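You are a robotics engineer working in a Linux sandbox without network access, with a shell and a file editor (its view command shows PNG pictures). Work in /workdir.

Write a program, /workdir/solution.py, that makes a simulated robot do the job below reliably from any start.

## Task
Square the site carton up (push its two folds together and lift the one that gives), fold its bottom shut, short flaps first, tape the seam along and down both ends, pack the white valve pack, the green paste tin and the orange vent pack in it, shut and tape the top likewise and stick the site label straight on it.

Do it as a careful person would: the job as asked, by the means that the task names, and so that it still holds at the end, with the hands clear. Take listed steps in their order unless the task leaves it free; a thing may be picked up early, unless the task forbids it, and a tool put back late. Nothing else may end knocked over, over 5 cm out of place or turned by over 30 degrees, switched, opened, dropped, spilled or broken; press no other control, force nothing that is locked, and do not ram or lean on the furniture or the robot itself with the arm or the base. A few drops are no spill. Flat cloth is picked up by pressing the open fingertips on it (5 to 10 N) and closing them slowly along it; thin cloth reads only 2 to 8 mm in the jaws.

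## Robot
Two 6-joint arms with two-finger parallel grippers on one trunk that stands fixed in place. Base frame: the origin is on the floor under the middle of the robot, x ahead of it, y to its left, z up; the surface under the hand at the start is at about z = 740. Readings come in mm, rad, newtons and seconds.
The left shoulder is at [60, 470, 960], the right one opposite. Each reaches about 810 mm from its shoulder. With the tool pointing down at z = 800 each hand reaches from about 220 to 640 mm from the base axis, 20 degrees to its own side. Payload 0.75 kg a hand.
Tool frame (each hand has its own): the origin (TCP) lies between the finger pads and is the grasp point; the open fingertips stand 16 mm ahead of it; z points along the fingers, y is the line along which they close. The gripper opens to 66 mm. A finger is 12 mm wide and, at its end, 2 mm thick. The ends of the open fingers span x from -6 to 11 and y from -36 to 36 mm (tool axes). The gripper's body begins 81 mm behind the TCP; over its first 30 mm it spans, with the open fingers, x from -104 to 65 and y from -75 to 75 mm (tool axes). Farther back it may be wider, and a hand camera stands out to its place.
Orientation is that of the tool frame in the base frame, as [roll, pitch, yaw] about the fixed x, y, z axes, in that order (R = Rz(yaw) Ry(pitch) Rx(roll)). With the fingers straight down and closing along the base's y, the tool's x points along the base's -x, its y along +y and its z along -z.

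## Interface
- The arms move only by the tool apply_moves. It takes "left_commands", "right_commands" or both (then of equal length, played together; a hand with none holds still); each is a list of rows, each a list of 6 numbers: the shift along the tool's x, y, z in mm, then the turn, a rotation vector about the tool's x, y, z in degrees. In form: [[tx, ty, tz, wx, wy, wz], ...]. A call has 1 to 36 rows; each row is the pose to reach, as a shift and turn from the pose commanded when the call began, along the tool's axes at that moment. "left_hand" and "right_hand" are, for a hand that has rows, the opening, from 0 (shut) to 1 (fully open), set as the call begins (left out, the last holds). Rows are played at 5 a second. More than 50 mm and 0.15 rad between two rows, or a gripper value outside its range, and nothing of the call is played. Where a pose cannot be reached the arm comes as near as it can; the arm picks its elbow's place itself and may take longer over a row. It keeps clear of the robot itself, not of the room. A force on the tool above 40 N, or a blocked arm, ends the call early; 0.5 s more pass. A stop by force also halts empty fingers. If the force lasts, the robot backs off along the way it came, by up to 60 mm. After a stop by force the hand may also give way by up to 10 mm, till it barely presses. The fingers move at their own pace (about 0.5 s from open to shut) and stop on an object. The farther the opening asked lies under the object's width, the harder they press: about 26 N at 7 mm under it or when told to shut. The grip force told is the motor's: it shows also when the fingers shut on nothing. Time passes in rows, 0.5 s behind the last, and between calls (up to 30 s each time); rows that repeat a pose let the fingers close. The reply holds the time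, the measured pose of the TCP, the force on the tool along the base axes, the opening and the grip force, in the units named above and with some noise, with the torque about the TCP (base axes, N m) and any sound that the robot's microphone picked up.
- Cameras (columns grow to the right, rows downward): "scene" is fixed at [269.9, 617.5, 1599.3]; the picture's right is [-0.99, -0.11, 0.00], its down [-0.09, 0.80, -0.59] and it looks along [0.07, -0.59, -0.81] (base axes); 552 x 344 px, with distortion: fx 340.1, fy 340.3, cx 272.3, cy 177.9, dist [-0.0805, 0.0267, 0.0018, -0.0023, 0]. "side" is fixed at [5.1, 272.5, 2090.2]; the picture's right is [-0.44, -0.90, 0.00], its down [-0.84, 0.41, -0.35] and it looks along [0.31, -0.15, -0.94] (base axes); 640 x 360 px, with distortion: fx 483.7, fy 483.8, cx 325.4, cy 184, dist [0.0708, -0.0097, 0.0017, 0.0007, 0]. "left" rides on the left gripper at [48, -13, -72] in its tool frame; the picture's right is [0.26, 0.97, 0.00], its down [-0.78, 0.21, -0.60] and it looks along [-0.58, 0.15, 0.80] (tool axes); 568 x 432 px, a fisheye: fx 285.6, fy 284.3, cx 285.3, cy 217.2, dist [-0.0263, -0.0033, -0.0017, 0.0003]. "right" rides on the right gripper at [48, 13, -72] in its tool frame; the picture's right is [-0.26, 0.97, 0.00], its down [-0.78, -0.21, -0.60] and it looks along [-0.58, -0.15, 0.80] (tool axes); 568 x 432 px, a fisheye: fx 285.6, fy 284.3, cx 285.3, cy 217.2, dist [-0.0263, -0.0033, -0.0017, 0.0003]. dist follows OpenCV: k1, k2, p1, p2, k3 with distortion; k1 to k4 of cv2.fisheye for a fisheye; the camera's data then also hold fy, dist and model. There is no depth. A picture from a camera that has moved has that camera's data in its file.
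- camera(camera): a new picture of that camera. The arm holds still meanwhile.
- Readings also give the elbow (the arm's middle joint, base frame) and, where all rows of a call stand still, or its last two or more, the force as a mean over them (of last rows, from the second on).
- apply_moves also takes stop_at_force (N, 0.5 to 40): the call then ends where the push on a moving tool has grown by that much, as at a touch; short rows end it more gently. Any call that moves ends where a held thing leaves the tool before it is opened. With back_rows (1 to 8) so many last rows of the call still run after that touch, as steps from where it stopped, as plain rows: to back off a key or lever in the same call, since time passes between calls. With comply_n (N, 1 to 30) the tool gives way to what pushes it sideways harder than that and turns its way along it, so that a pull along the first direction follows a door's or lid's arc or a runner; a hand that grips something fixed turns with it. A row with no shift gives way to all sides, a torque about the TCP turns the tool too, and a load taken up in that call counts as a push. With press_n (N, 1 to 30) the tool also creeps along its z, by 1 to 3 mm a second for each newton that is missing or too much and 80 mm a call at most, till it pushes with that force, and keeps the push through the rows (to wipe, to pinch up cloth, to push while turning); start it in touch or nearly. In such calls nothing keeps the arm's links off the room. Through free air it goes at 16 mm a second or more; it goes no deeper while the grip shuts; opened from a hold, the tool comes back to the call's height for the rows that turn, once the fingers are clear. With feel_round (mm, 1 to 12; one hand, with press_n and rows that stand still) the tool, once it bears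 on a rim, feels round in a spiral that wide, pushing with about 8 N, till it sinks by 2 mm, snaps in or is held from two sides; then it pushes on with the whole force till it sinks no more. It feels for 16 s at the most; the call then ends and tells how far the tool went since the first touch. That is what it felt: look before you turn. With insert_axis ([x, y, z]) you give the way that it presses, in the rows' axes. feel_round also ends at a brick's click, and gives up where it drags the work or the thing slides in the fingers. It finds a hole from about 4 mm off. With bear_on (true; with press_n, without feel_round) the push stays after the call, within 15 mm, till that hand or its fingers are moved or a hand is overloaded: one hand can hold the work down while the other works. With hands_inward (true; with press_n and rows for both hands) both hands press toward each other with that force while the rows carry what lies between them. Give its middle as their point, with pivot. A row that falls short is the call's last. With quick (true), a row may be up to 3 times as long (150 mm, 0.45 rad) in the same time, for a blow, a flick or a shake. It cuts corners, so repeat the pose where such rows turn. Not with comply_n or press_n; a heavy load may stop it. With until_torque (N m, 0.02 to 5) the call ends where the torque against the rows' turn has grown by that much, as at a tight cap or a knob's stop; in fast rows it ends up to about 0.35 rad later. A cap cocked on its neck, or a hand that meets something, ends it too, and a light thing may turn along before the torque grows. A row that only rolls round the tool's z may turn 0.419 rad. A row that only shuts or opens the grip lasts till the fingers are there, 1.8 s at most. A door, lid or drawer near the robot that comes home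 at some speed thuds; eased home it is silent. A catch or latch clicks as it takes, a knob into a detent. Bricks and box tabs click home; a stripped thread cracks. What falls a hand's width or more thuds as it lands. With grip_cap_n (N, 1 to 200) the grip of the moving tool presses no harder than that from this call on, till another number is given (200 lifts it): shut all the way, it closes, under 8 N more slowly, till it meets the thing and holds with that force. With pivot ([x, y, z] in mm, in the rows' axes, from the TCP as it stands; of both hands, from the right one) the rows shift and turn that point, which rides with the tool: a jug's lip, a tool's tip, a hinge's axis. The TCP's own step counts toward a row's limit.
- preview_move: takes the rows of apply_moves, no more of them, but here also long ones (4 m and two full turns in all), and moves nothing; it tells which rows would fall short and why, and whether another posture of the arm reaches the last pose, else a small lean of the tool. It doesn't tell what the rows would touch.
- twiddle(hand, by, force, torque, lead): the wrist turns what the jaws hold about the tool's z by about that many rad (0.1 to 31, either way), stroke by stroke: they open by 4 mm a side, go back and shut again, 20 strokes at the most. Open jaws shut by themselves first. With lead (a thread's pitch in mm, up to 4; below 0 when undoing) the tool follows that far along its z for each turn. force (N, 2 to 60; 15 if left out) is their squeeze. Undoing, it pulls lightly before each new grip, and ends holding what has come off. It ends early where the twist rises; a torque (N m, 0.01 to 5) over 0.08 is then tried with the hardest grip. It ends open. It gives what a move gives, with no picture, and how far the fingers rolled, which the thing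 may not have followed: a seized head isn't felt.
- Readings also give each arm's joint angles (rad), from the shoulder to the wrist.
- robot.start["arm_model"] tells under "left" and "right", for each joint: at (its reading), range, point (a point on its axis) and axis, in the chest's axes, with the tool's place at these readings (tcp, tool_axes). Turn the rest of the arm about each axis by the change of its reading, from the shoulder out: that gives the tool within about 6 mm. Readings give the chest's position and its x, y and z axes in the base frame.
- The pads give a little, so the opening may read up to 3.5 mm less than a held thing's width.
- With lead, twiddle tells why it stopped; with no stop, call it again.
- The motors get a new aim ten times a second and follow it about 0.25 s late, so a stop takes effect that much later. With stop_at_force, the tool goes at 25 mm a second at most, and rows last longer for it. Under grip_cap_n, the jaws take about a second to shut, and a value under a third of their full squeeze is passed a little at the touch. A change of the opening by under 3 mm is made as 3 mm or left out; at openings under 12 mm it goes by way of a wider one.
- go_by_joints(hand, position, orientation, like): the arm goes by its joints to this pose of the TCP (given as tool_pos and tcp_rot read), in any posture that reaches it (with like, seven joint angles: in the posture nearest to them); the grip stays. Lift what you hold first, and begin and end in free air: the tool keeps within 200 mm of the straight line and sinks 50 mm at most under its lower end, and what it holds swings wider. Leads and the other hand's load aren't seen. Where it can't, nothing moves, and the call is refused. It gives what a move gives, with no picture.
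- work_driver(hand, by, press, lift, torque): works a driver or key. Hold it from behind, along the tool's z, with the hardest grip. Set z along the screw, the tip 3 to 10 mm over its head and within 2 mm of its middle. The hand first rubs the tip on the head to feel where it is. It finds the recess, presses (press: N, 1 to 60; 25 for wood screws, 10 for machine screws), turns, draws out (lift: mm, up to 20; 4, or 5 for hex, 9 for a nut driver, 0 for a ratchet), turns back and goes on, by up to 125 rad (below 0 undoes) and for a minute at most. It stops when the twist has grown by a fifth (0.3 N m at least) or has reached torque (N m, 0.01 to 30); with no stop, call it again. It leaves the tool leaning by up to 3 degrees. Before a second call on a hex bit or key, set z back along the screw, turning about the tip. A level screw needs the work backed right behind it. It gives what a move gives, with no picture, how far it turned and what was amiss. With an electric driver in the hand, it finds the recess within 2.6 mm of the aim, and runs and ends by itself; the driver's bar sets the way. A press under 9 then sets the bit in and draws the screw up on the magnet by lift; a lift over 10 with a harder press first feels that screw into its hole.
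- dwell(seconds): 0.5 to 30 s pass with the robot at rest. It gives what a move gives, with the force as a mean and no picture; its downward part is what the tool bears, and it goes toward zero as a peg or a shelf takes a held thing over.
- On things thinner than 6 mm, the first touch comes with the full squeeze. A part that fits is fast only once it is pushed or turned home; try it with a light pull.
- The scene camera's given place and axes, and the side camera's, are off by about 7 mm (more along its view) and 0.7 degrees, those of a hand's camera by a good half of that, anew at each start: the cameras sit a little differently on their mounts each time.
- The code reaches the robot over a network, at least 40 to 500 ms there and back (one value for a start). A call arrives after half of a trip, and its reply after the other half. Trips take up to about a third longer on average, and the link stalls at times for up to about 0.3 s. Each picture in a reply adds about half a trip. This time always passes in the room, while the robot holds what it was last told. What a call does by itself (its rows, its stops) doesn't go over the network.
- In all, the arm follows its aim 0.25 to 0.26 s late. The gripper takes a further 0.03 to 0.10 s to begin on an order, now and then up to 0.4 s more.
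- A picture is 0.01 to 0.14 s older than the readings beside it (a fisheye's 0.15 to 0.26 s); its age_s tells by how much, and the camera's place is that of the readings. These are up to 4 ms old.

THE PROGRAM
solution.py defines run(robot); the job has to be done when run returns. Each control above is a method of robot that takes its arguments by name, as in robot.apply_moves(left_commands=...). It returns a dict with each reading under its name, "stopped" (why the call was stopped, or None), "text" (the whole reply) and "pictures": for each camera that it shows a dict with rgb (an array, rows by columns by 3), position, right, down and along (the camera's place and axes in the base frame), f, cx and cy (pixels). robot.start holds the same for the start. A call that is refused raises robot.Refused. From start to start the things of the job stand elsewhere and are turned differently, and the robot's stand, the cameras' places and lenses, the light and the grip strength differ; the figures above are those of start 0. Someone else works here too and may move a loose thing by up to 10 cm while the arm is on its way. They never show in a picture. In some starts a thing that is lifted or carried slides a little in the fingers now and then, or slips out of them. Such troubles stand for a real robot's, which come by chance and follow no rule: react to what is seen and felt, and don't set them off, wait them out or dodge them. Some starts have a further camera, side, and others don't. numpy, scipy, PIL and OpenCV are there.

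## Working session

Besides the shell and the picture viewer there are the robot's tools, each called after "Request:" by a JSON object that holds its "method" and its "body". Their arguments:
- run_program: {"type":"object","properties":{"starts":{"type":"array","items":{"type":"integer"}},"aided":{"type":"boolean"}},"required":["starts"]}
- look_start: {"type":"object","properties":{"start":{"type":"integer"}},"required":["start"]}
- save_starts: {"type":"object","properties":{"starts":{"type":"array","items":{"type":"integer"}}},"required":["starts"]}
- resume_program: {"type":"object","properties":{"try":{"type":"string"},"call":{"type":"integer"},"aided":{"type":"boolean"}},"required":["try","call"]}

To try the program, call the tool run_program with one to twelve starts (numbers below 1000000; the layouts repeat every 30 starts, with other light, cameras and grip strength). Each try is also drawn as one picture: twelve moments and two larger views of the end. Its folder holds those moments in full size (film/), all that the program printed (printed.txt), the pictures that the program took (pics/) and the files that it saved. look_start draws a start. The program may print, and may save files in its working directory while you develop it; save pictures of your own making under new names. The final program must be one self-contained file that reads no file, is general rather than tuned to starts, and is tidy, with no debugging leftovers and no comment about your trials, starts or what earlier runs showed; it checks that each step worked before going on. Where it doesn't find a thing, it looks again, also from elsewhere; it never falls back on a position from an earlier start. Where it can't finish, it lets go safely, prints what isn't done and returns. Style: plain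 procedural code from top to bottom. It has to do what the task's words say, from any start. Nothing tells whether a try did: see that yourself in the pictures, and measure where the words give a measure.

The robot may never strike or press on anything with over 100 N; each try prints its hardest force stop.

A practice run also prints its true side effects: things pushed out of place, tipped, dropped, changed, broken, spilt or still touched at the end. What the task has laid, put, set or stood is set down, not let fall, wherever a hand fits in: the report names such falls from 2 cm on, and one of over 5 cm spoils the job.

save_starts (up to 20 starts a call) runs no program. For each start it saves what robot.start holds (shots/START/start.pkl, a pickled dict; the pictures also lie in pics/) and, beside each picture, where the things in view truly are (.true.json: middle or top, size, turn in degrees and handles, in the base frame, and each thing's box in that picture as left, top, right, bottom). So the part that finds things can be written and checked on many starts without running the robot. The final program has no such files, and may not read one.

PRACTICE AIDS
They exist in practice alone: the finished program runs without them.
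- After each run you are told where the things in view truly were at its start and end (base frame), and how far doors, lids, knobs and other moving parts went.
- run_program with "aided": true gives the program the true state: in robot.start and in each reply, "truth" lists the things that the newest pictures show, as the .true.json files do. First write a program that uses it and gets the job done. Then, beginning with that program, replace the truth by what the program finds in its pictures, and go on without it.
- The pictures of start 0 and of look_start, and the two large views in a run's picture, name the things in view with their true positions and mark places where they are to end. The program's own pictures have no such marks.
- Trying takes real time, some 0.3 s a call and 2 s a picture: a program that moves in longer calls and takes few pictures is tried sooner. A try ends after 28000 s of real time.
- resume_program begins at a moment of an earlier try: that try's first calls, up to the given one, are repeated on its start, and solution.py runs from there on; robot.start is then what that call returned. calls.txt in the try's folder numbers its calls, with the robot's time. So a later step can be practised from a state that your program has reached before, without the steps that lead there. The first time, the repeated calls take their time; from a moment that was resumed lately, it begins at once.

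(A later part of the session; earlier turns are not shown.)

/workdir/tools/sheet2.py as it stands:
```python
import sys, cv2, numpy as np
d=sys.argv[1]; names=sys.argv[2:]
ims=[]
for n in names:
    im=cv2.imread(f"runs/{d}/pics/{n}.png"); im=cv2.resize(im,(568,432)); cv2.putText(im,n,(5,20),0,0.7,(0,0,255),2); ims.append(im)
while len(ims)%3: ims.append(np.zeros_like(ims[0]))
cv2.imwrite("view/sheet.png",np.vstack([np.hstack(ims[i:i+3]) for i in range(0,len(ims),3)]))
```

```bash
cd /workdir && cat tools/rebuilt.py && cat src/z_run.py && wc -l src/*.py
```

```text
"""state of a built-file run, from its survey pictures"""
import sys,os,types; sys.path.insert(0,'/workdir')
import dev; from dev import *
def pic(d,n,width=64.5,other_q=None):
    hand=n.split('_')[1]; v=json.load(open(f'/workdir/runs/{d}/pics/{n}.json')); v['rgb']=cv2.imread(f'/workdir/runs/{d}/pics/{n}.png')[...,::-1].copy(); v['name']=hand
    v['read']=from_motors(hand,told_place(v)@inv(S['told_mount'][hand])); v['place']=place_of(v)
    v['arms']=arm_balls(hand,v['read']+S['offset'][hand],width,False)
    if other_q is not None: v['arms']=np.vstack([v['arms'],arm_balls(other(hand),other_q,64.5,False)])
    return v
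def names(d): return sorted((os.path.basename(p)[:-4] for p in glob.glob(f'/workdir/runs/{d}/pics/*.png') if not os.path.basename(p).startswith('000')),key=lambda n:int(n.split('_')[0]))
def rebuild(d):
    f=f'/workdir/state/rebuilt_{d}.pkl'
    if os.path.exists(f): S.update(pickle.load(open(f,'rb'))); S['robot']=types.SimpleNamespace(truth={},n=0); return
    st=pickle.load(open(f"/workdir/shots/{d.split('start')[1]}/start.pkl",'rb')); begin(types.SimpleNamespace(start=st,truth={},n=0))
    V=[pic(d,n,other_q=PARKED) for n in names(d)[:14]]; print('calibrated',calibrate(V))
    dev.survey=lambda:V; dev.take_stock()
    pickle.dump({k:v for k,v in S.items() if k!='robot'},open(f,'wb'))


# ---------------------------------------------------------------- the job

def put_gun_back():
    if "tape gun" in S["fallen"] or np.abs(gap(S["at"]["tape gun"], S["gun home"])).max() > 20:
        take_gun()
        lay_gun(around(S["gun home"]))


def park():
    for hand in SIDE:
        travel(hand, PARKED, width=66)


STEPS = (("look the bench over", take_stock),
         ("make room", prepare_squaring),
         ("square the carton up", square_up),
         ("stand it up", stand_up),
         ("fold its bottom shut", lambda: shut_end(138)),
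         ("tape the bottom", lambda: tape_shut("bottom", 138)),
         ("turn it over", turn_over),
         *((f"pack the {name}", lambda name=name: pack(name)) for name in GOODS),
         ("fold its top shut", lambda: shut_end(130)),
         ("tape the top", lambda: tape_shut("top", 130)),
         ("stick the label on", stick_label),
         ("put the tape gun back", put_gun_back),
         ("clear the hands", park))


def lift_clear(hand):
    """Take a hand away from what it touches: straight up out of the carton, or else back along its fingers."""
    T = tool(hand)
    inside = "carton" in S and (np.abs(at(inv(S["carton"]["K"]) @ T, TIP)) < [105, 70, 50]).all()
    withdraw(hand, *((0, 170) if inside else (70, 60)), 50)


def let_go():
    """After a mishap: stop pushing, put down what is still held, and take both hands clear."""
    if any(S["push"][hand].any() for hand in SIDE):
        bear({hand: 0 * Z for hand in SIDE})
    take_readings(S["robot"].dwell(seconds=1.5))
    for hand in SIDE:
        trust_reading(hand)
    holder, name, taken = S.get("in hand", (None, None, None))
    if holder and opening(holder) < 12:
        del S["in hand"]
        S["at"][name] = placed(*(tool(holder) @ inv(taken))[:2, 3], 0)
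        S["fallen"].add(name)
        holder = None
    for hand in SIDE:
        if hand != holder:
            carry(hand)
            set_grip(hand, min(66, opening(hand) + 24), grip_cap_n=200)
            if np.abs(joints(hand) - PARKED).max() > 0.1:
                lift_clear(hand)
    if holder:
        withdraw(holder, 0, 170 if name in GOODS and "carton" in S else 40)
        if name in GOODS:
            set_back()
        else:
            lay_gun(around(S["at"][name]))
    park()


def gather():
    """Find again what has slipped out of a hand. A gun that cannot be laid right is left, so that other steps can go on."""
    for name in sorted(S["fallen"] & set(GOODS)):
        if "carton" in S and see_carton(S["carton"]) and seen_inside(name):
            S["packed"].add(name)
        else:
            search(name)
        S["fallen"].remove(name)
    if "tape gun" in S["fallen"] and S.setdefault("gun tries", 0) < 3:
        S["gun tries"] += 1
        recover_gun()
        S["gun tries"] = 0


def attempt(step):
    """Do a step; after a mishap, free the hands and begin it anew from what is then seen."""
    for S["mishaps"] in range(6):
        try:
            gather()
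            return step()
        except (Trouble, S["robot"].Refused) as trouble:
            print("Mishap:", trouble)
            for _ in range(3):
                try:
                    let_go()
                    break
                except (Trouble, S["robot"].Refused) as further:
                    print("While letting go:", further)
    raise Trouble("too many mishaps")


def run(robot):
    begin(robot)
    for k, (name, step) in enumerate(STEPS):
        try:
            attempt(step)
        except Trouble:
            print("Not done:", "; ".join(name for name, _ in STEPS[k:]))
            return
    print("Not done for certain: " + "; ".join(S["doubts"]) if S["doubts"] else "The carton is packed, taped and labelled.")
   556 src/a_core.py
   191 src/b_room.py
    60 src/c_carton.py
   178 src/d_sight.py
   154 src/e_things.py
   134 src/f_poses.py
   273 src/g_plans.py
   138 src/h_look.py
   376 src/i_goods.py
   259 src/j_square.py
   245 src/k_fold.py
   120 src/l_pack.py
   105 src/z_run.py
  2789 total
```

View /workdir/view/last.png

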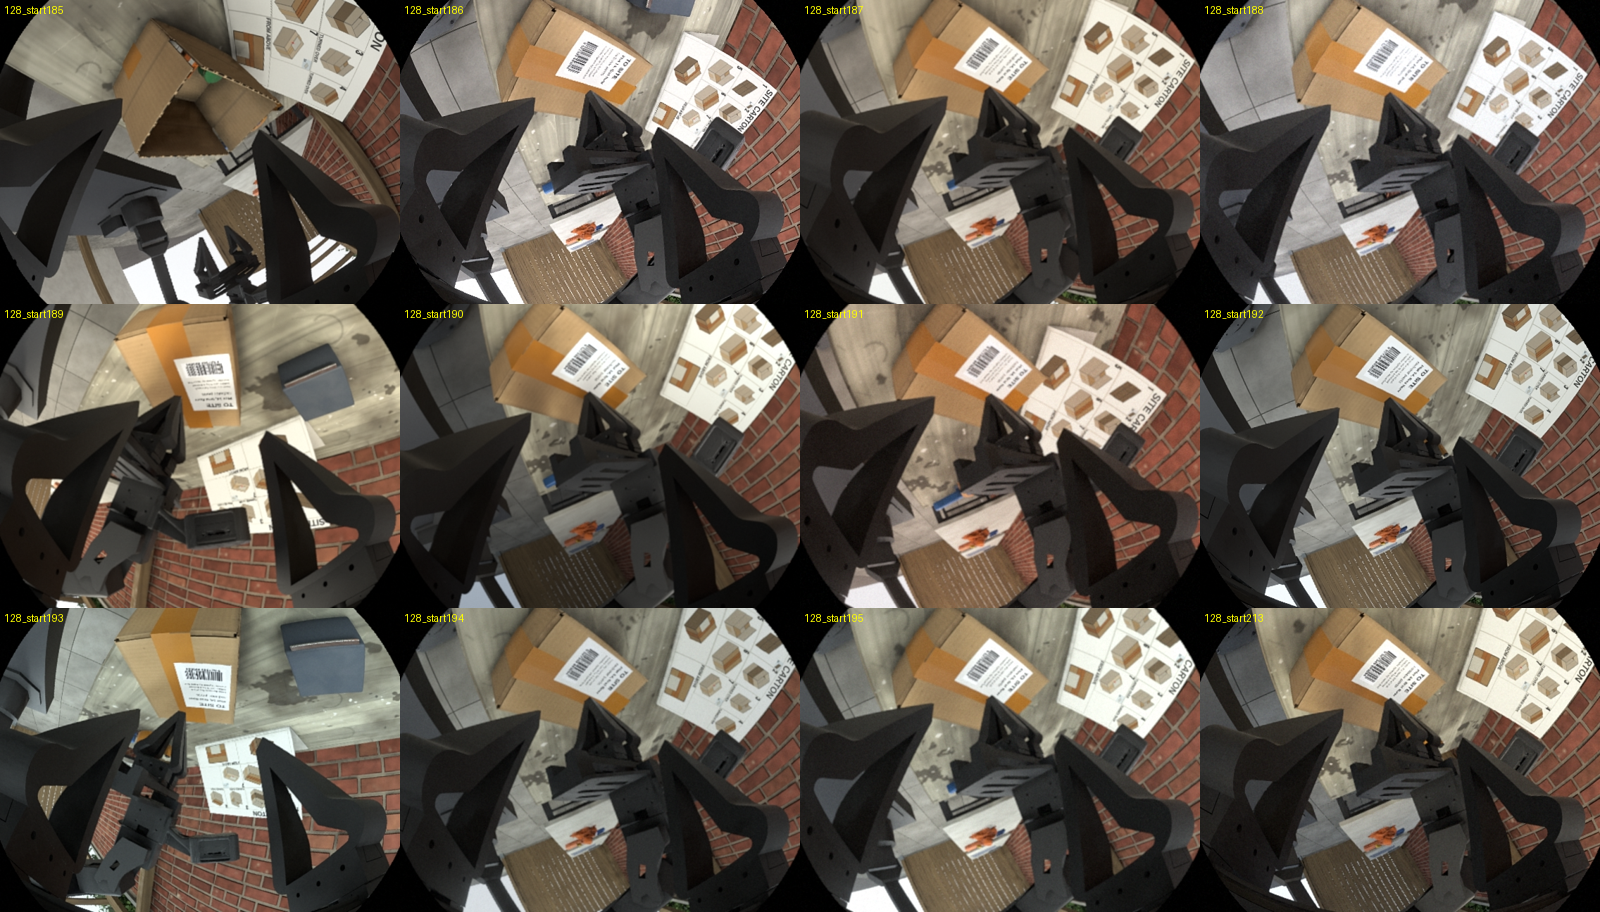

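```bash
cd /workdir && cat runs/128_start185/printed.txt; ls runs/128_start185/pics | grep png | sort -n | tr '\n' ' '; echo; cat src/l_pack.py; cat src/k_fold.py
```

```text
Mishap: the short flap has jammed between the fingers
Tape: 227 mm along the seam, and down the ends 50 mm and 50 mm
Mishap: the carton does not look as it should
Mishap: the carton does not look as it should
Mishap: the carton does not look as it should
Mishap: the carton does not look as it should
Mishap: the carton does not look as it should
Mishap: the carton does not look as it should
Mishap: the carton does not look as it should
Mishap: the carton does not look as it should
Not done: fold its top shut; tape the top; stick the label on; put the tape gun back; clear the hands
000_left.png 000_right.png 000_scene.png 000_side.png 005_left.png 009_left.png 012_left.png 016_left.png 019_left.png 023_left.png 027_left.png 032_right.png 036_right.png 039_right.png 043_right.png 046_right.png 050_right.png 054_right.png 059_left.png 062_right.png 066_left.png 069_right.png 074_left.png 090_right.png 094_right.png 099_right.png 104_right.png 115_right.png 126_left.png 129_right.png 134_right.png 156_left.png 160_right.png 179_left.png 181_right.png 189_left.png 193_right.png 211_left.png 213_right.png 222_left.png 226_right.png 230_left.png 233_right.png 248_left.png 252_right.png 273_left.png 276_right.png 290_left.png 294_right.png 302_left.png 306_right.png 323_left.png 328_right.png 343_left.png 347_right.png 364_left.png 367_right.png 375_left.png 378_right.png 381_right.png 384_right.png 389_right.png 395_right.png 450_right.png 458_left.png 461_right.png 484_left.png 488_right.png 491_left.png 494_right.png 498_left.png 501_right.png 513_left.png 517_right.png 520_left.png 523_right.png 527_left.png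 530_right.png 540_left.png 543_right.png 546_left.png 549_right.png 552_left.png 556_right.png 566_left.png 569_right.png 572_left.png 575_right.png 578_left.png 581_right.png 584_left.png 588_right.png 593_left.png 606_left.png 610_right.png 614_right.png 623_right.png 628_right.png 635_right.png 638_left.png 641_right.png 644_left.png 647_right.png 651_left.png 665_left.png 669_right.png 673_right.png 689_right.png 692_left.png 695_right.png 698_left.png 701_right.png 705_left.png 717_left.png 720_right.png 724_right.png 740_right.png 743_left.png 746_right.png 749_left.png 752_right.png 755_left.png 758_right.png 769_left.png 772_right.png 775_left.png 778_right.png 781_left.png 784_right.png 794_left.png 797_right.png 801_left.png 804_right.png 807_left.png 810_right.png 821_left.png 824_right.png 827_left.png 830_right.png 834_left.png 837_right.png 848_left.png 851_right.png 854_left.png 857_right.png 860_left.png 863_right.png 875_left.png 878_right.png 881_left.png 884_right.png 887_left.png 890_right.png 


# ---------------------------------------------------------------- packing

def plan_taking(name, T):
    return choose(lambda heading: rate_grip(R, name, T, packing_grip(name, heading)), product(headings(name)))


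def seen_inside(name):
    """Whether a look into the open carton from above shows a good in it."""
    K = S["carton"]["K"]
    views = first_sight(R, (aimed(R, at(K, [0, 15, -HEIGHT / 2]), away * turn(heading * Z) @ turn(slope * Y) @ X, roll)
                            for away, slope, heading, roll in product((300, 340), (84, 76), (35, 10, 60), (0, 30, -30))))
    score = spot(THINGS[name][:1], views, K[:3, 3], np.full(2, 130), list(yaw_of(K) + np.arange(-90, 90, 15)),
                 lambda points: (np.abs(at(inv(K), points)[..., :2]) < [95, 60]).all(2))[0][0]
    return score > 0.17


def check_swing():
    """Look whether the valve pack, which is held off its middle, has swung down in the right hand's jaws."""
    def hanging(p):
        return inv(taken @ turned(pose(p[:3]), TIP, p[3] * Y))

    check_hold()
    _, name, taken = S["in hand"]
    if name == "valve pack":
        views = [look(R)]
        tries = [fit(lambda p: shape(name, tool(R) @ hanging(p)), [0, 0, 0, angle], [5, 2, 5, 8], views, CARTON, 12, 5)
                 for angle in range(0, 121, 15)]
        numbers, share, _ = best_fit(tries)
        if numbers[3] > 20 and share > tries[0][1] + 0.2:
            carry(R, good_balls(name, hanging(numbers)), 1.0)
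            raise Trouble(f"the {name} has swung down in the fingers")


def pack(name):
    """Bring a good within the right hand's reach, and set it on the carton's floor."""
    def handy(T):
        return plan_taking(name, T)[0] > 14

    if name in S["packed"]:
        return
    S["work"] = plan_packing(MOVABLE)
    place_carton(lambda K: 99 if np.hypot(*(K - S["work"])[:2, 3]) < 15 and abs(yaw_of(K) - yaw_of(S["work"])) < 6 else 0)
    for _ in range(5):
        rating, (heading,) = plan_taking(name, see(name))
        if rating > 6:
            break
        if not (move_good(name, handy) or shove_good(name) or move_good(name, handy, -6)):
            raise Trouble(f"the {name} cannot be brought within reach")
    take_good(R, name, packing_grip(name, heading))
    box = S["carton"]
    inward, outward = stowing(box["K"], name, 38 * (sind(box["upper"][NEAR]) - sind(box["upper"][FAR])))
    travel(R, inward[0], then=inward, speed=150)
    settle(R, inward[0])
    check_swing()
    width = opening(R)
    follow({R: inward[1:3]}, 60)
    settle(R, inward[2])
    check_swing()
    follow({R: inward[3:4]}, 40)
    if opening(R) > width + 0.7:
        raise Trouble(f"the {name} has caught on the carton")
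    follow({R: inward[4:]}, 25, push={R: -1.5 * Z})
    check_hold()
    release()
    del S["room"][name]
    S["packed"].add(name)
    follow({R: outward}, 60)
    if not seen_inside(name):
        S["doubts"].append(f"the {name} was let go in the carton but not seen there")


# ---------------------------------------------------------------- the label

def check_label():
    """Measure how the label lies on the carton's top."""
    views = [view for hand in SIDE for view in peer(hand, at(S["carton"]["K"], HEIGHT / 2 * Z), 320)]
    K = note_carton(fit_carton(S["carton"], views)[0])["K"]
    place, share, _ = fit(lambda p: [part(K @ placed(*p, HEIGHT / 2), (114, 76, 1), "white")],
                          [0, 32, 0], [20, 20, 10], views, CARTON, 20)
    print(f"Label: {place[2]:.1f} degrees askew")
    if share < 0.4 or abs(place[2]) > 6:
        S["doubts"].append("the label was not seen to lie straight on the carton")


def stick_label():
    """Peel the label off the feeder, lay it on the carton's top beside the seam and dab it down."""
    K = place_carton(lambda K: plan_label(K)[0])["K"]
    see("feeder", (L,))
    (skew,) = plan_label(K)[1]
    travel(L, peeling(skew)[0], width=24)
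    settle(L, peeling(skew)[0], 1)
    follow({L: peeling(skew)[1:2]}, 30)
    settle(L, peeling(skew)[1], 1)
    set_grip(L, 0, 4, grip_cap_n=200)
    follow({L: peeling(skew)[2:]}, 30)
    if stains([look(L)], at(S["at"]["feeder"], grid([-20, -30, 75], 5 * X, 5 * Y, 15, 13)), "white").mean() > 0.6:
        raise Trouble("the label has stayed on the feeder")
    carry(L, lattice([0, 15, 25], [-35, 0, 35], [30, 70, 110], 10))
    travel(L, laying(K, -28, 80, skew), speed=130)
    settle(L, laying(K, -28, 80, skew))
    follow({L: [laying(K, x, height, skew) for x, height in ((-28, 50), (-36, 35), (-42, 18), (-44, 6))]}, 25)
    carry(L)

    def dab(x, y, rise=0.0):
        return K @ tip_at([x, 34 + y, HEIGHT / 2 + 1 + rise], axes([0, 0.2, -1], x=-Y))

    press_down(R, dab(25, 0), 6, 0)
    set_grip(L, 7)
    follow({L: [laying(K, -74, 6, skew)]}, 20)
    follow({L: [laying(K, -104, 30, skew)]}, 40)
    travel(L, PARKED, width=66)
    for x, y in ((0, 0), (-38, 0), (-42, 24), (0, 26), (42, 24), (42, -24), (0, -26), (-42, -24)):
        ease_off(R, 14)
        follow({R: [dab(x, y, 14)]}, 80)
        follow({R: [dab(x, y)]}, 40, push={R: 0 * Z})
        bear({R: -8 * Z})
    ease_off(R, 60)
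    check_label()


# ---------------------------------------------------------------- folding an end shut

def folded(box, **angles_by_side):
    upper = box["upper"].copy()
    for name, angle in angles_by_side.items():
        upper[SIDES.index(name)] = angle
    return dict(box, upper=upper)


def fold_short(side, over):
    """Pinch a short flap, roll it inward, and press it so far over that it stays nearly flat."""
    box = S["carton"]
    start = box["upper"][side]

    def on(angle, tilt=0, width=34):
        return finger_on(box, side, angle, tilt, width, np.interp(angle, [90, 150], [52, 42]))

    if start < 45:
        travel(R, backed(on(start, start, BOARD), 50), width=40)
        follow({R: [on(start, start, BOARD)]}, 60)
        settle(R, on(start, start, BOARD))
        pinch(R)
        follow({R: [on(a, a, BOARD) for a in np.linspace(start, 58, 7)[1:]]}, 70)
        for angle, tilt, width in ((64, 48, 11), (71, 35, 20), (80, 18, 28), (90, 0, 34)):
            follow({R: [on(angle, tilt, width)]}, 60, grip={R: width})
        if opening(R) > 36:
            raise Trouble("the short flap has jammed between the fingers")
    else:
        travel(R, shifted(on(start), 50 * Z), width=34)
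        follow({R: [on(start)]}, 50)
    follow({R: [on(a) for a in np.linspace(90, over, 4)]}, 50)
    follow({R: [on(a) for a in np.linspace(over, over - 62, 4)[1:]]}, 50)
    withdraw(R, 0, 100)
    see_carton(folded(box, **{SIDES[side]: over / 2 + 3}), play_mm=22, flaps=(6, 6, 6, 6))


def fold_back_flap():
    """The right hand wedges both short flaps down, and the left one rolls the back flap over them."""
    box = S["carton"]
    grip, start = plan_pinch(box)[1], box["upper"][BACK]
    travel(L, backed(end_pinch(box, start, *grip), 55), width=36)
    follow({L: [end_pinch(box, start, *grip)]}, 60)
    settle(L, end_pinch(box, start, *grip))
    pinch(L)
    if max(box["upper"][[BACK, FRONT]]) < 20 or min(box["upper"][[NEAR, FAR]]) < 80:
        follow({L: [end_pinch(box, a, *grip) for a in (start / 2, 0)]}, 50)
        travel(R, wedge(box, 55), width=66)
        settle(R, wedge(box, 55))
        follow({R: [wedge(box, -18)]}, 40)
        follow({L: [end_pinch(box, a, *grip) for a in (12, 25, 38)]}, 50)
        set_grip(R, 44)
        follow({R: [wedge(box, 90)]}, 80)
        start = 38
    follow({L: [end_pinch(box, a, *grip) for a in np.linspace(start, 64, 5)[1:]]}, 50)
    box = see_carton(folded(box, far=88, back=62, near=88), (R,), flaps=(5, 10, 5, 10))
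    if box["upper"][BACK] < 50:
        raise Trouble("the back flap has not gone over the short ones")


def fold_front_flap():
    """One right finger pushes the front flap over while the other takes the back flap over from the left hand."""
    box = S["carton"]

    def on(angle):
        return finger_on(box, FRONT, angle, 0, 64, 55)

    start, inward = box["upper"][FRONT], box["K"][:3, 1]
    outside = shifted(on(start), -16 * inward)
    travel(R, shifted(outside, 45 * Z), width=64)
    follow({R: [outside]}, 60)
    rest, newtons = tool(L), 2.5
    for angle in np.interp((0.15, 0.3, 0.5, 0.7, 0.85), (0, 1), (start, 68)):
        push = newtons * cosd(angle) * inward
        follow({R: [shifted(on(angle), 2 * push)]}, 50, push={R: push, L: -push})
        newtons = np.clip(newtons + (tool(L) - rest)[:3, 3] @ inward / 6, 0, 7)
    follow({R: [shifted(on(68), 5 * inward)]}, 50, push={R: -2 * Z, L: 0 * Z})
    set_grip(L, 14)
    withdraw(L, 55, 0, 50)
    follow({R: [on(79), on(90)]}, 40, push={R: -2 * Z})
    bear({R: -6 * Z})
    box = see_carton(folded(box, far=90, back=80, near=90, front=82), (L,), 20, (0, 5, 0, 5))
    hold_shut()
    ease_off(R, 60)
    box = see_carton(dict(box, upper=np.array(SHUT, float)), (R,))
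    if at(inv(box["K"]) @ tool(L), TIP)[2] > HEIGHT / 2 + 9:
        raise Trouble("the long flaps do not lie flat")


def hold_shut():
    K = S["carton"]["K"]
    press_down(L, on_top(K, -70, 0, 0, *plan_near_hold(K)[1]), 8, 36)


def press_down(hand, T, newtons, width):
    travel(hand, shifted(T, 25 * Z), width=width)
    follow({hand: [T]}, 40, push={hand: 0 * Z})
    bear({hand: -newtons * Z})


def ease_off(hand, rise):
    bear({hand: 0 * Z})
    withdraw(hand, 0, rise)


def shut_end(over, anew=False):
    """Fold the upper end shut, short flaps first; the left hand stays on it."""
    box = S["carton"]
    if anew or S["mishaps"]:
        sprung = [dict(box, upper=np.array(upper, float)) for upper in
                  (OPEN, (0, 0, 70, 0), (70, 0, 70, 0), (87, 25, 87, 0), (87, 45, 87, 45), SHUT)]
        see_carton(box, flaps=(15, 15, 15, 15), others=sprung)
    elif min(box["lower"]) > 80:
        see_carton(box)
    S["work"] = plan_work(box["K"][2, 3] - BENCH, CARTON)
    if min(S["carton"]["upper"]) > 80:
        return hold_shut()
    for side in (NEAR, NEAR, NEAR, FAR, FAR, FAR):
        if S["carton"]["upper"][side] < 64:
            place_carton(rate_work, seen=True)
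            fold_short(side, over)
    if min(S["carton"]["upper"][[NEAR, FAR]]) < 58:
        raise Trouble("the short flaps do not stay down")
    place_carton(lambda K: rate_work(K) - 4 * max(0, yaw_of(K) - yaw_of(S["work"]) - 3), seen=True)
    fold_back_flap()
    fold_front_flap()


# ---------------------------------------------------------------- taping

def roll(stops, speed=25):
    """Lead the gun's roller through stops (x, z, pitch, push along x, push along z) in the plane of the seam.

    Wherever the roller has come to bear on a face, that face is from then on reckoned to lie where it was felt."""
    for stop in np.array(stops, float):
        K, way = S["seam"], []
        for x, z, pitch, *push in np.linspace(S.get("roller", stop), stop, 5)[1:]:
            G, push = gun_on(K, x, z, pitch), K[:3, [0, 2]] @ push
            T = G @ S["in hand"][2]
            weight, centre = S["load"][R]
            twist = (np.cross(at(G, ROLLER) - T[:3, 3], push) + np.cross(T[:3, :3] @ centre, weight * Z)) @ G[:3, 2] / 1000
            give = np.sign(twist) * np.interp(abs(twist), [0, 0.54, 0.86, 1.12, 1.4], [0, 0.4, 2, 5, 8])
            way.append(turned(T, T[:3, 3], give * G[:3, 2]))
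        follow({R: way}, speed, push={R: push})
        S["roller"] = stop
        check_hold()
        if not push.any():
            settle(R, way[-1], 3)
        elif np.linalg.norm(push) > 2:
            off = at(tool(R) @ inv(way[-1]) @ G, ROLLER) - at(G, ROLLER)
            felt = K[:3, 3] + (off @ unit(push)) * unit(push) - 0.5 * (off @ K[:3, 1]) * K[:3, 1]
            S["seam"] = S["carton"]["K"] @ pose(np.clip(at(inv(S["carton"]["K"]), felt), [-16, -8, -8], [16, 8, 8]))


def tape_seam(newtons):
    """Run the gun up the far wall, along the seam and down the near wall, while the left hand holds the carton."""
    K, x, z = S["carton"]["K"], LENGTH / 2 + 12.5, HEIGHT / 2 + 12.5
    for _ in range(3):
        take_gun()
        (pitch,) = plan_stroke(K)[1]
        travel(R, gun_on(K, x + 30, 20, pitch) @ S["in hand"][2], speed=120)
        if see_held_gun():
            break
        lay_gun(around(S["gun rest"]))
    else:
        raise Trouble("the tape gun slides in the fingers")
    bear({L: -15 * Z})
    S["seam"] = K
    S.pop("roller", None)
    slack = opening(R)
    roll([(x + 15, -12, pitch, 0, 0)], 50)
    roll([(x + 3, -12, pitch, 0, 0)] + [(x, -12, pitch, -newtons, 0)] * 2, 15)
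    far = max(5.2, newtons - max(0, opening(R) - slack - 1.5))  # less, where the gun pries the jaws apart
    roll([(x, -10, pitch, -far, 0), (x, 18, pitch, -far, 0), (x, z - 20, pitch, -far, 0)])
    S["seam"] = K
    roll([(x + 2, z - 17, pitch, -0.1, 0), (x + 2, z + 5, pitch - 4, -0.1, 0), (x - 21, z + 5, pitch - 7, 0, 0)])
    roll([(x - 23, z, pitch - 7, 0, -8)] * 2, 15)
    roll([(x - 45, z, pitch - 10, 0, -9), (50, z, pitch / 2 + 26, 0, -9.5), (13, z, 62, 0, -9.5)])
    bear({L: 0 * Z})
    follow({L: [shifted(tool(L), 15 * Z - 20 * K[:3, 0])]}, 60)
    along, *hold = plan_side_hold(K)[1]
    press_down(L, on_top(K, along, 55, *hold), 15, 20)
    roll([(-26, z, 56, 0, -9.5), (-66, z, 50, 0, -9), (-106, z, 32, 0, -7.7)])
    S["seam"] = K
    roll([(-108, z + 3, 32, 0, -0.1), (-x - 5, z + 3, 30, 0, -0.1), (-x - 4, z - 26, 30, 0, 0)])
    roll([(-x, z - 26, 30, newtons, 0)] * 3, 15)
    roll([(-x, 15, 29, newtons, 0), (-x, -9, 28, newtons, 0), (-x, -9, 28, 0.1, 0), (-x - 30, 0, 28, 0, 0)])
    ease_off(L, 40)
    withdraw(R, 0, 60)
    travel(L, PARKED, width=66)
    withdraw(R, 0, 55)
    back = [gun_on(K, along, z + 45, pitch) @ S["in hand"][2]
            for along, pitch in ((-106, 32), (-66, 50), (13, 62), (x, 66), (x + 70, 70))]
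    if margin(R, back) > 10:  # from the far end, the gun can be carried to its rest low over the bench
        follow({R: back}, 120)


def tape_along(views, start, way, across, length):
    """The length of a band on the carton that differs in colour from the card on both sides of it."""
    points = grid(start + way - 48 * across, 2 * way, 2 * across, int(length / 2), 49)
    contrasts = []
    for view in views:
        both, inside = sampled(view, points, np.dstack([tones(view), uncovered(view)]))
        hidden = np.dstack([~inside | (both[..., 3] < 0.9)] * 3)
        shades = np.ma.masked_array(cv2.blur(both[..., :3], (3, 1)) * [1, 1, 0.35], hidden)
        sides = np.ma.array([np.ma.median(shades[:8], 0), np.ma.median(shades[41:], 0)]).mean(0)
        contrasts.append(np.ma.sqrt(((np.ma.median(shades[17:32], 0) - sides) ** 2).sum(1)))
    return length * (np.ma.array(contrasts).mean(0) > 0.055).mean()


def tape_laid():
    """Look at both ends of the carton. True if the tape runs along the whole seam and well down both walls."""
    K, views = S["carton"]["K"], {}
    for hand, end in SIDE.items():
        options = product((38, 48, 60), (0, -25, 25, -45), (290, 350), (0, -45, 45, -90, 90))
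        views[end] = first_sight(hand, (
            aimed(hand, at(K, [end * LENGTH / 2, 0, 35]),
                  away * K[:3, :3] @ turn((aside + 90 + 90 * end) * Z) @ turn(slope * Y) @ X, roll)
            for slope, aside, away, roll in options))
    box, share = fit_carton(S["carton"], views[1] + views[-1], 20)
    K = note_carton(box)["K"]
    seam = 10 + tape_along(views[1] + views[-1], at(K, [5 - LENGTH / 2, 0, HEIGHT / 2]), K[:3, 0], K[:3, 1], LENGTH - 10)
    ends = [tape_along(seen, at(K, [end * LENGTH / 2, 0, HEIGHT / 2]), -Z, K[:3, 1], 50)
            for end, seen in views.items() if seen]
    print(f"Tape: {seam:.0f} mm along the seam, and down the ends", " and ".join(f"{length:.0f} mm" for length in ends))
    return share > 0.5 and seam > LENGTH - 5 and min(ends, default=0) > 43


def tape_shut(end, over):
    """Tape the folded end till the tape is seen to be all there; flaps that have sprung up are folded down again."""
    presses = S.setdefault(end, [6.2, 7.2, 5.5])  # newtons against the walls, for each strip still to be tried
    if len(presses) < 3 and tape_laid():
        return
    while presses:
        if not S["push"][L].any():
            shut_end(over, anew=True)
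        tape_seam(presses[0])
        del presses[0]
        lay_gun(around(S["gun rest"]))
        if tape_laid():
            return
    if min(see_carton(S["carton"], others=[folded(S["carton"], back=45, front=45)])["upper"]) < 80:
        raise Trouble("the tape does not hold the flaps down")
    S["doubts"].append(f"the tape on the {end} was not seen along the whole seam and down both ends")
```

```bash
cd /workdir && python3 tools/sheet2.py 128_start185 484_left 488_right 498_left 501_right 513_left 517_right 520_left 523_right 566_left 569_right 584_left 588_right 743_left 746_right 749_left 752_right 2>&1 | tail -2; cat src/d_sight.py; cat src/c_carton.py
```

```text
# ---------------------------------------------------------------- fitting shapes to pictures

# Ranges of warmth, redness and lightness, each against the bench's own colour.
COLOURS = {"card": ([0.12, -0.25, -1.7], [1.2, 0.13, 0.6]), "tape": ([0.42, -0.4, -1.5], [1.5, -0.02, 0.8]),
           "orange": ([0.4, -0.12, -1.5], [1.6, 0.4, 0.6]), "green": ([-0.45, -1.5, -1.5], [0.2, -0.25, 0.8]),
           "blue": ([-1.5, -0.3, -1.5], [-0.3, 0.3, 0.6]), "white": ([-0.3, -0.1, 0.2], [-0.03, 0.15, 2.0]),
           "pale": ([-1.2, -0.15, -0.55], [-0.06, 0.2, 2.0]), "slate": ([-0.35, -0.1, -1.8], [-0.07, 0.15, -0.15]),
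           "dark": ([-0.4, -0.25, -4.0], [0.3, 0.25, -0.7])}
TO_TONES = np.array([[0.64, 0.77, 0], [0.13, -1.41, 1], [-0.77, 0.64, 0]])


def tones(view):
    if "tones" not in view:
        logs = np.log((view["rgb"].astype(np.float32) + 4) / (S["white"][view["name"]] + 4))
        view["tones"] = (logs @ TO_TONES).astype(np.float32)
    return view["tones"]


def likeness(shades, colour):
    low, high = COLOURS[colour]
    return np.clip(np.minimum(shades - low, high - shades) / [0.08, 0.08, 0.2] + 0.5, 0, 1).prod(-1)


def balance(views):
    """Take each camera's colour of the bench as its neutral. Two warmths prevail: the bench's and, above it, the card's."""
    def about(level):
        return np.abs(warmth - level) < 0.04

    points = grid([360, -600, BENCH], 12 * X, 12 * Y, 25, 78)
    for name in {view["name"] for view in views}:
        seen = np.vstack([shades[inside] for view in views if view["name"] == name
                          for shades, inside in [sampled(view, points)]]).astype(np.float32)
        seen = seen[seen.min(1) > 60]
        warmth = np.log(seen + 4) @ TO_TONES[:, 0]
        bench = max(np.arange(-0.5, 0.6, 0.01), key=lambda level: about(level).sum() + 0.5 * about(level + 0.22).sum())
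        S["white"][name] = np.median(seen[about(bench)], 0)


def uncovered(view):
    """The pixels that show neither of the arms."""
    if "clear" not in view:
        clear = np.ones(view["rgb"].shape[:2], np.uint8)
        balls = view["arms"]
        near = at(inv(view["place"]), balls[:, :3])
        far = np.linalg.norm(near, axis=1)
        shown = (near[:, 2] > 0.3 * far) & (far > 1.3 * balls[:, 3] + 12)
        sizes = view["f"] * (balls[:, 3] + 3.5) / (far if view["model"] == "fisheye" else near[:, 2] + 1e-6) + 2
        for (u, v), size in zip(project(view, balls[shown, :3]), sizes[shown]):
            cv2.circle(clear, (int(u), int(v)), int(size), 0, -1)
        if view["name"] in SIDE:
            clear = cv2.morphologyEx(clear, cv2.MORPH_OPEN, np.ones((25, 25)))
        view["clear"] = clear
    return view["clear"]


def part(T, size, colour, centre=(0, 0, 0), corners=4):
    """A box, or with more corners a cylinder about z: its frame, its outline, its half size and its colour."""
    a = (np.arange(corners) + 0.5) * 360 / corners
    ring = np.column_stack([cosd(a), sind(a)]) * (np.sqrt(2) if corners == 4 else 1.01)
    return T @ pose(centre), ring * np.array(size[:2]) / 2, np.array(size, float) / 2, colour


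def as_blocks(parts):
    return [(inv(T), half) for T, _, half, _ in parts]


def first_hits(eye, points, blocks):
    """For each block and point: at what share of the way from the eye to the point its ray meets the block."""
    back, half = np.array([b[0] for b in blocks]), np.array([b[1] for b in blocks])[:, None]
    start = (back[:, :3, :3] @ eye + back[:, :3, 3])[:, None]
    way = (points - eye) @ back[:, :3, :3].transpose(0, 2, 1) + 1e-9
    a, b = (-half - start) / way, (half - start) / way
    enter, leave = np.minimum(a, b).max(2), np.maximum(a, b).min(2)
    return np.where((enter < leave) & (enter > 0), enter, np.inf)


def rim_points(parts, eye, spacing, only):
    """Points along the parts' rims as the eye sees them: part numbers, places and directions in each part."""
    out = []
    for k in range(len(parts)) if only is None else [only]:
        T, ring, half, _ = parts[k]
        e = at(inv(T), eye)
        along = np.roll(ring, -1, 0) - ring
        facing = along[:, 1] * (e[0] - ring[:, 0]) > along[:, 0] * (e[1] - ring[:, 1])
        rims = [(np.r_[ring[i], z], np.r_[along[i], 0]) for z in (-half[2], half[2])
                for i in np.flatnonzero(facing != ((e[2] - z) * z > 0))]
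        rims += [(np.r_[ring[i], -half[2]], 2 * half[2] * Z) for i in np.flatnonzero(facing != np.roll(facing, 1))]
        for start, way in rims:
            count = round(np.linalg.norm(way) / spacing + 0.2)
            out += [(k, *(start + way * (i + 0.5) / count), *way) for i in range(count)]
    out = np.array(out).reshape(-1, 7)
    return out[:, 0].astype(int), out[:, 1:4], out[:, 4:]


def carried(parts, index, local):
    frames = np.array([p[0] for p in parts])[index]
    return np.einsum("nij,nj->ni", frames[:, :3, :3], local) + frames[:, :3, 3]


def rim_profiles(parts, view, others, reach, spacing, only=None):
    """How much like a rim the picture looks at each step across the visible rims of some parts, or of only one."""
    eye = view["place"][:3, 3]
    index, local, along = rim_points(parts, eye, spacing, only)
    points = carried(parts, index, local)
    outward = np.cross(carried(parts, index, local + along) - points, points - eye)
    outward /= np.linalg.norm(outward, axis=1)[:, None] + 1e-9
    outward *= np.sign((outward * (points - carried(parts, index, 0 * local))).sum(1))[:, None]
    hits = first_hits(eye, points + 3 * outward, as_blocks(parts) + others)
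    hits[index, np.arange(len(index))] = np.inf
    pixels = project(view, points)
    keep = (hits.min(0) > 1.004) & in_picture(view, pixels, reach + 3) & (points[:, 2] > BENCH - 3)
    if not keep.any():
        return None
    index, local, pixels, hits = index[keep], local[keep], pixels[keep], hits[:len(parts), keep]
    run = project(view, carried(parts, index, local + 0.01 * along[keep])) - pixels
    run /= np.linalg.norm(run, axis=1)[:, None] + 1e-9
    normal = run[:, ::-1] * [1, -1]
    normal *= np.sign((normal * (project(view, (points + outward)[keep]) - pixels)).sum(1))[:, None]
    line = pixels[:, None] + np.arange(-reach - 2.5, reach + 3)[None, :, None] * normal[:, None]
    shades = sum(cv2.remap(tones(view), *(line + side * run[:, None]).astype(np.float32).transpose(2, 0, 1),
                           cv2.INTER_LINEAR) for side in (-1.5, -0.5, 0.5, 1.5)) / 4
    clear = cv2.remap(uncovered(view), *line.astype(np.float32).transpose(2, 0, 1), cv2.INTER_NEAREST)
    colours = np.array([p[3] for p in parts])
    like = np.zeros(clear.shape)
    for colour in set(colours[index]):
        like[colours[index] == colour] = likeness(shades[colours[index] == colour], colour)
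    change = shades[:, 3:-2] - shades[:, 2:-3] + 0.5 * (shades[:, 4:-1] - shades[:, 1:-4])
    step = np.linalg.norm(change * [2, 2, 1], axis=2)
    inner, outer = (like[:, :-5] + like[:, 1:-4]) / 2, (like[:, 4:-1] + like[:, 5:]) / 2
    free = ~(np.isfinite(hits) & (colours[:, None] == colours[index])).any(0)
    gate = np.where(free[:, None], 0.15 + 0.15 * inner + 0.7 * np.maximum(inner - outer, 0), 0.5 * inner)
    seen = (clear[:, :-5] & clear[:, 5:]) > 0
    shown = seen[:, reach]
    return dict(index=index[shown], local=local[shown], pixels=pixels[shown], normal=normal[shown], free=free[shown],
                step=step[shown], score=(gate * step / (step + 0.15) * seen)[shown])


def fit(shape, guess, spread, views, skip=(), doubt=15.0, spacing=12.0):
    """Adjust the numbers of a shape till its rims lie on those in the pictures.

    Returns the numbers, the share of the outline that was found, and how far each number may be off."""
    guess, spread = np.array(guess, float), np.array(spread, float)
    numbers, others, found, sure = guess.copy(), room(("bench", "stand", *skip)), 0.0, np.diag(spread ** -2.0)
    for span in [d for d in (doubt, doubt, doubt / 2, doubt / 4) if d > 4] + [3.0, 3.0]:
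        parts, rows = shape(numbers), []
        nudged = [shape(numbers + d) for d in np.eye(len(numbers)) * 0.05]
        for view in views:
            scale = view["f"] / np.linalg.norm(parts[0][0][:3, 3] - view["place"][:3, 3])
            reach = int(np.clip(span * scale, 3, 30))
            rim = rim_profiles(parts, view, others, reach, spacing)
            if not rim or not len(rim["index"]):
                continue
            n, step = np.arange(len(rim["index"])), rim["step"]
            peak = (step >= np.roll(step, 1, 1)) & (step >= np.roll(step, -1, 1))
            peak[:, [0, -1]] = False
            score = rim["score"] * peak * np.exp(-0.5 * np.linspace(-1, 1, 2 * reach + 1) ** 2)
            best = np.clip(score.argmax(1), 1, 2 * reach - 1)
            a, b, c = (step[n, best + i] for i in (-1, 0, 1))
            miss = best - reach + np.clip(0.5 * (a - c) / (a - 2 * b + c - 1e-9), -0.5, 0.5)
            slope = [((project(view, carried(p, rim["index"], rim["local"])) - rim["pixels"]) * rim["normal"]).sum(1) * 20
                     for p in nudged]
            noise = np.hypot(0.6, 0.8 * scale)
            rows.append(np.column_stack([miss / noise, score[n, best], rim["free"], np.full(len(n), reach / noise / 3),
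                                         np.array(slope).T / noise]))
        if not rows:
            return numbers, 0.0, spread
        rows = np.vstack(rows)
        miss, strength, free, wide, slope = *rows[:, :4].T, rows[:, 4:]
        change = np.zeros(len(numbers))
        for tighten in (3, 2, 1, 1, 1):
            weight = 0.3 * strength / (1 + ((miss - slope @ change) / (tighten * wide)) ** 2) ** 2
            sure = slope.T @ (slope * weight[:, None]) + np.diag(spread ** -2.0)
            change = np.linalg.solve(sure, slope.T @ (miss * weight) + (guess - numbers) / spread ** 2)
        numbers = numbers + change
        found = (free * (strength > 0.25) * (np.abs(miss - slope @ change) < 2)).sum() / (free.sum() + 3)
    return numbers, found, np.sqrt(np.diag(np.linalg.inv(sure)))


# ---------------------------------------------------------------- the carton's shape

LENGTH, WIDTH, HEIGHT, BOARD, FLAP = 227.0, 157.0, 105.5, 3.5, 76.0
STILTS = 51.0 + FLAP  # height of the carton's middle when it stands on straight flaps
FAR, BACK, NEAR, FRONT = range(4)  # its sides, along +x, +y, -x and -y; FAR and NEAR are the short ones
SIDES = ("far", "back", "near", "front")
OPEN, SHUT = (0, 0, 0, 0), (90, 90, 90, 90)


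def carton(K, upper=OPEN, lower=OPEN, shear=0.0):
    """K is its middle, with x along its length and z toward the upper flaps; flaps count degrees inward."""
    return dict(K=K, upper=np.array(upper, float), lower=np.array(lower, float), shear=shear)


def lying(B, angle, upper=OPEN, lower=OPEN):
    """The carton on its front wall, whose middle is at B, with the short walls raised by an angle."""
    return carton(B @ pose([75 * cosd(angle), 0, BOARD + 75 * sind(angle)], turn(90 * X)), upper, lower, angle - 90)


def lying_on(box):
    """The middle of the wall that a lying carton rests on."""
    return box["K"] @ inv(lying(np.eye(4), box["shear"] + 90)["K"])


def hinge(box, side, end=1):
    """Frame of a flap's crease: x along it, y inward, z along the straight flap."""
    across = rot_z(np.radians(box["shear"])) @ Y
    if side in (FAR, NEAR):
        out, middle, rise = (1 - side) * np.cross(across, Z), (1 - side) * 110 * X, 47.0
    else:
        out, middle, rise = (2 - side) * Y, (2 - side) * 75 * across, 51.0
    return box["K"] @ pose(middle + out * BOARD / 2 + end * rise * Z,
                           np.column_stack([np.cross(-out, end * Z), -out, end * Z]))


def flap(box, side, angle, end=1):
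    """Frame of a flap that is folded inward by an angle."""
    return hinge(box, side, end) @ pose(np.zeros(3), rot_x(-np.radians(angle)))


def carton_parts(box, without=()):
    parts = []
    for side in range(4):
        span, rise = (150, 47) if side in (FAR, NEAR) else (220, 51)
        parts.append(part(hinge(box, side), [span + 2, BOARD, 2 * rise + 2], "card", [0, 0, -rise]))
        parts += [part(flap(box, side, box[name][side], end), [span - 4, BOARD, FLAP], "card", [0, 0, FLAP / 2])
                  for end, name in ((1, "upper"), (-1, "lower")) if end < 0 or side not in without]
    return parts


def outline(parts, spacing=30.0):
    """Balls along the edges of some flat parts."""
    balls = []
    for T, _, half, _ in parts:
        steps = [np.linspace(-h, h, int(2 * h / spacing) + 2) if h > 5 else [0.0] for h in half]
        points = lattice(*steps, 2.0)
        balls.append(moved(T, points[(np.abs(points[:, :3]) > half - 1e-6).any(1)]))
    return np.vstack(balls)
```

```bash
cd /workdir && sed -n 150,259p src/j_square.py; cat tools/sheet2.py; grep -n "def draw" -A25 dev.py
```

```text
    """Open the flat carton into a tube, and fold that over till it stays square."""
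    for _ in range(14):
        if "flat carton" in S["at"]:
            S["pushes"] = S.get("pushes", 0) + 1
            if S["pushes"] > 1:
                prepare_squaring()
            open_fold((2.7, 1.2, 0.0, 1.8)[S["pushes"] % 4])
            continue
        B = lying_on(S["carton"])
        box = see_carton(S["carton"], play_mm=20, others=[lying(B, angle) for angle in (2, 15, 28, 45, 60, 75, 90, 105)])
        if box["shear"] > -5 - 5 * S.get("overfolds", 0):
            return
        F = placed(*at(lying_on(box), 75 * X)[:2], yaw_of(box["K"]))
        if box["shear"] < -80:
            del S["room"]["carton"], S["carton"]
            note("flat carton", F)
        elif plan_stop(lying_on(box))[0] < 4:
            drag_flat([F, *plan_flat(F, S["work"], CARTON)[1]], {R: (0, 40, 80)})
            note_opened()
        else:
            fold_over()
    raise Trouble("the carton could not be squared up")


def stand_up():
    """Take the lying tube by its upper near flap and the wall behind that, and stand it with that end up."""
    box = tube = S.setdefault("tube", S["carton"])
    for k in range(4):
        if k or S["mishaps"]:
            box = see_carton(S["carton"], others=[carton(S["work"]), tube])
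        if box["K"][2, 2] > 0.5:
            return
        carry_carton(box, *raising_way(box, S["work"], *plan_raising(box, S["work"])[1]))
    raise Trouble("the carton does not stand")


def pinch(hand):
    if not 1.2 < set_grip(hand, 0, 4, grip_cap_n=200) < 7:
        raise Trouble("the carton's flap was missed")


def carry_carton(box, entry, carrying, leaving):
    travel(R, entry[0], then=entry + carrying + leaving, width=36)
    settle(R, entry[0])
    follow({R: entry[1:]}, 50)
    pinch(R)
    carry(R, np.zeros((0, 4)))
    follow({R: carrying[:-2]}, 90)
    follow({R: carrying[-2:]}, 35, push={R: -1 * Z})
    set_grip(R, 30)
    carry(R)
    note_carton(dict(box, K=carrying[-1] @ inv(entry[-1]) @ box["K"]))
    follow({R: leaving}, 70)


def carry_by_edges(poses, newtons):
    """Squeeze the carton between both hands by two upright edges, and take it through some poses."""
    def squeeze(K, newtons, down=0.0):
        return {hand: -s * newtons * K[:3, :3] @ DIAGONAL - down * Z for hand, s in SIDE.items()}

    ways = {hand: plan_edge(hand, poses)[1] for hand in SIDE}
    for hand, way in ways.items():
        travel(hand, way[0], width=66)
    follow({hand: way[1:2] for hand, way in ways.items()}, 40, push=squeeze(poses[0], 0))
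    bear(squeeze(poses[0], newtons), 5)
    for hand in SIDE:
        carry(hand, np.zeros((0, 4)))
    for k in range(1, len(poses)):
        follow({hand: [way[k + 1]] for hand, way in ways.items()}, 90 if k < len(poses) - 1 else 30,
               push=squeeze(poses[k], newtons))
    for hand in SIDE:
        carry(hand)
    bear(squeeze(poses[-1], newtons / 2, 3))
    bear(squeeze(poses[-1], 0), 5)
    follow({hand: way[-1:] for hand, way in ways.items()}, 50)


def place_carton(rate, seen=False):
    """See that the standing carton is at a place that is rated well, or else take it toward the work place."""
    for attempt in range(4):
        box = S["carton"] if seen and attempt == 0 else see_carton(S["carton"])
        off = gap(box["K"], S["work"])
        if rate(box["K"]) > 15 - 5 * attempt or np.hypot(*off[:2]) < 7 and abs(off[5]) < 2.5:
            return box
        rating, way = plan_shift(box, S["work"])
        if rating > 0:
            carry_carton(box, *way)
            continue
        rating, (poses,) = choose(lambda poses: min(plan_edge(hand, poses)[0] for hand in SIDE),
                                  [(shifting(box["K"], between(box["K"], S["work"], t)),) for t in (1, 0.7, 0.4)], 5)
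        if rating < 0:
            break
        carry_by_edges(poses, 12 if max(min(box["upper"]), min(box["lower"])) > 80 else 4)
        note_carton(dict(box, K=poses[-1]))
    if rate(S["carton"]["K"]) < 0:
        raise Trouble("the carton could not be put in place")
    return see_carton(S["carton"])


# ---------------------------------------------------------------- turning the carton over

def turn_over():
    """Roll the carton over between both hands, onto its taped end."""
    if "ways up" in S and min(see_carton(S["carton"], play_mm=22, others=S["ways up"])["lower"]) > 80:
        return
    box = place_carton(lambda K: plan_flip(K)[0] + 10, seen=True)
    poses = flipping(box["K"], *plan_flip(box["K"])[1])
    S["ways up"] = [box, carton(upright(poses[-1]), OPEN, SHUT)]
    carry_by_edges(poses, 15)
    see_carton(S["ways up"][1], play_mm=22, flaps=(12, 12, 12, 12))
import sys, cv2, numpy as np
d=sys.argv[1]; names=sys.argv[2:]
ims=[]
for n in names:
    im=cv2.imread(f"runs/{d}/pics/{n}.png"); im=cv2.resize(im,(568,432)); cv2.putText(im,n,(5,20),0,0.7,(0,0,255),2); ims.append(im)
while len(ims)%3: ims.append(np.zeros_like(ims[0]))
cv2.imwrite("view/sheet.png",np.vstack([np.hstack(ims[i:i+3]) for i in range(0,len(ims),3)]))
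171:def draw(view,parts,zoom=1,others=[]):
172-    im=view['rgb'][:,:,::-1].copy(); im[uncovered(view)==0]//=2; im[uncovered(view)==0,0]+=50; im=cv2.resize(im,None,fx=zoom,fy=zoom,interpolation=cv2.INTER_CUBIC)
173-    r=rim_profiles(parts,view,others,3,6.)
174-    if r:
175-        for p,f in zip(r['pixels'],r['free']): cv2.circle(im,tuple(int(x) for x in (p+.5)*zoom),1,(0,255,0) if f else (255,0,255),-1)
176-    return cv2.rotate(im,cv2.ROTATE_180)
177-def sheet(ims,cols=3,w=480,out='/workdir/view/a.png'):
178-    sys.path.insert(0, '/workdir/tools'); from mont import mont
179-    mont(ims, out, cols, w)
180-def gun_report(tag,hand='right'):
181-    for cam in (hand,'scene'):
182-        peek((cam,)); t=S['robot'].truth['blue tape gun']
183-        if t['call']==S['robot'].n: break
184-    else: log(tag,'not seen',opening(hand)); return
185-    T=tool(hand); c=mine(t['centre']); d=c-T[:3,3]; side=unit(np.cross(T[:3,1],Z))
186-    log(tag,'w',opening(hand),'tcp',T[:3,3].round(),'len %.0f'%np.linalg.norm(d),'swing %.0f'%np.degrees(np.arctan2(d@side,-d[2])),'hand %.0f'%np.degrees(np.arctan2(T[:3,2]@side,-T[2,2])),'aside %.0f'%(d@T[:3,1]),'tilt',t['tilt'],'F',force(hand).round())
```

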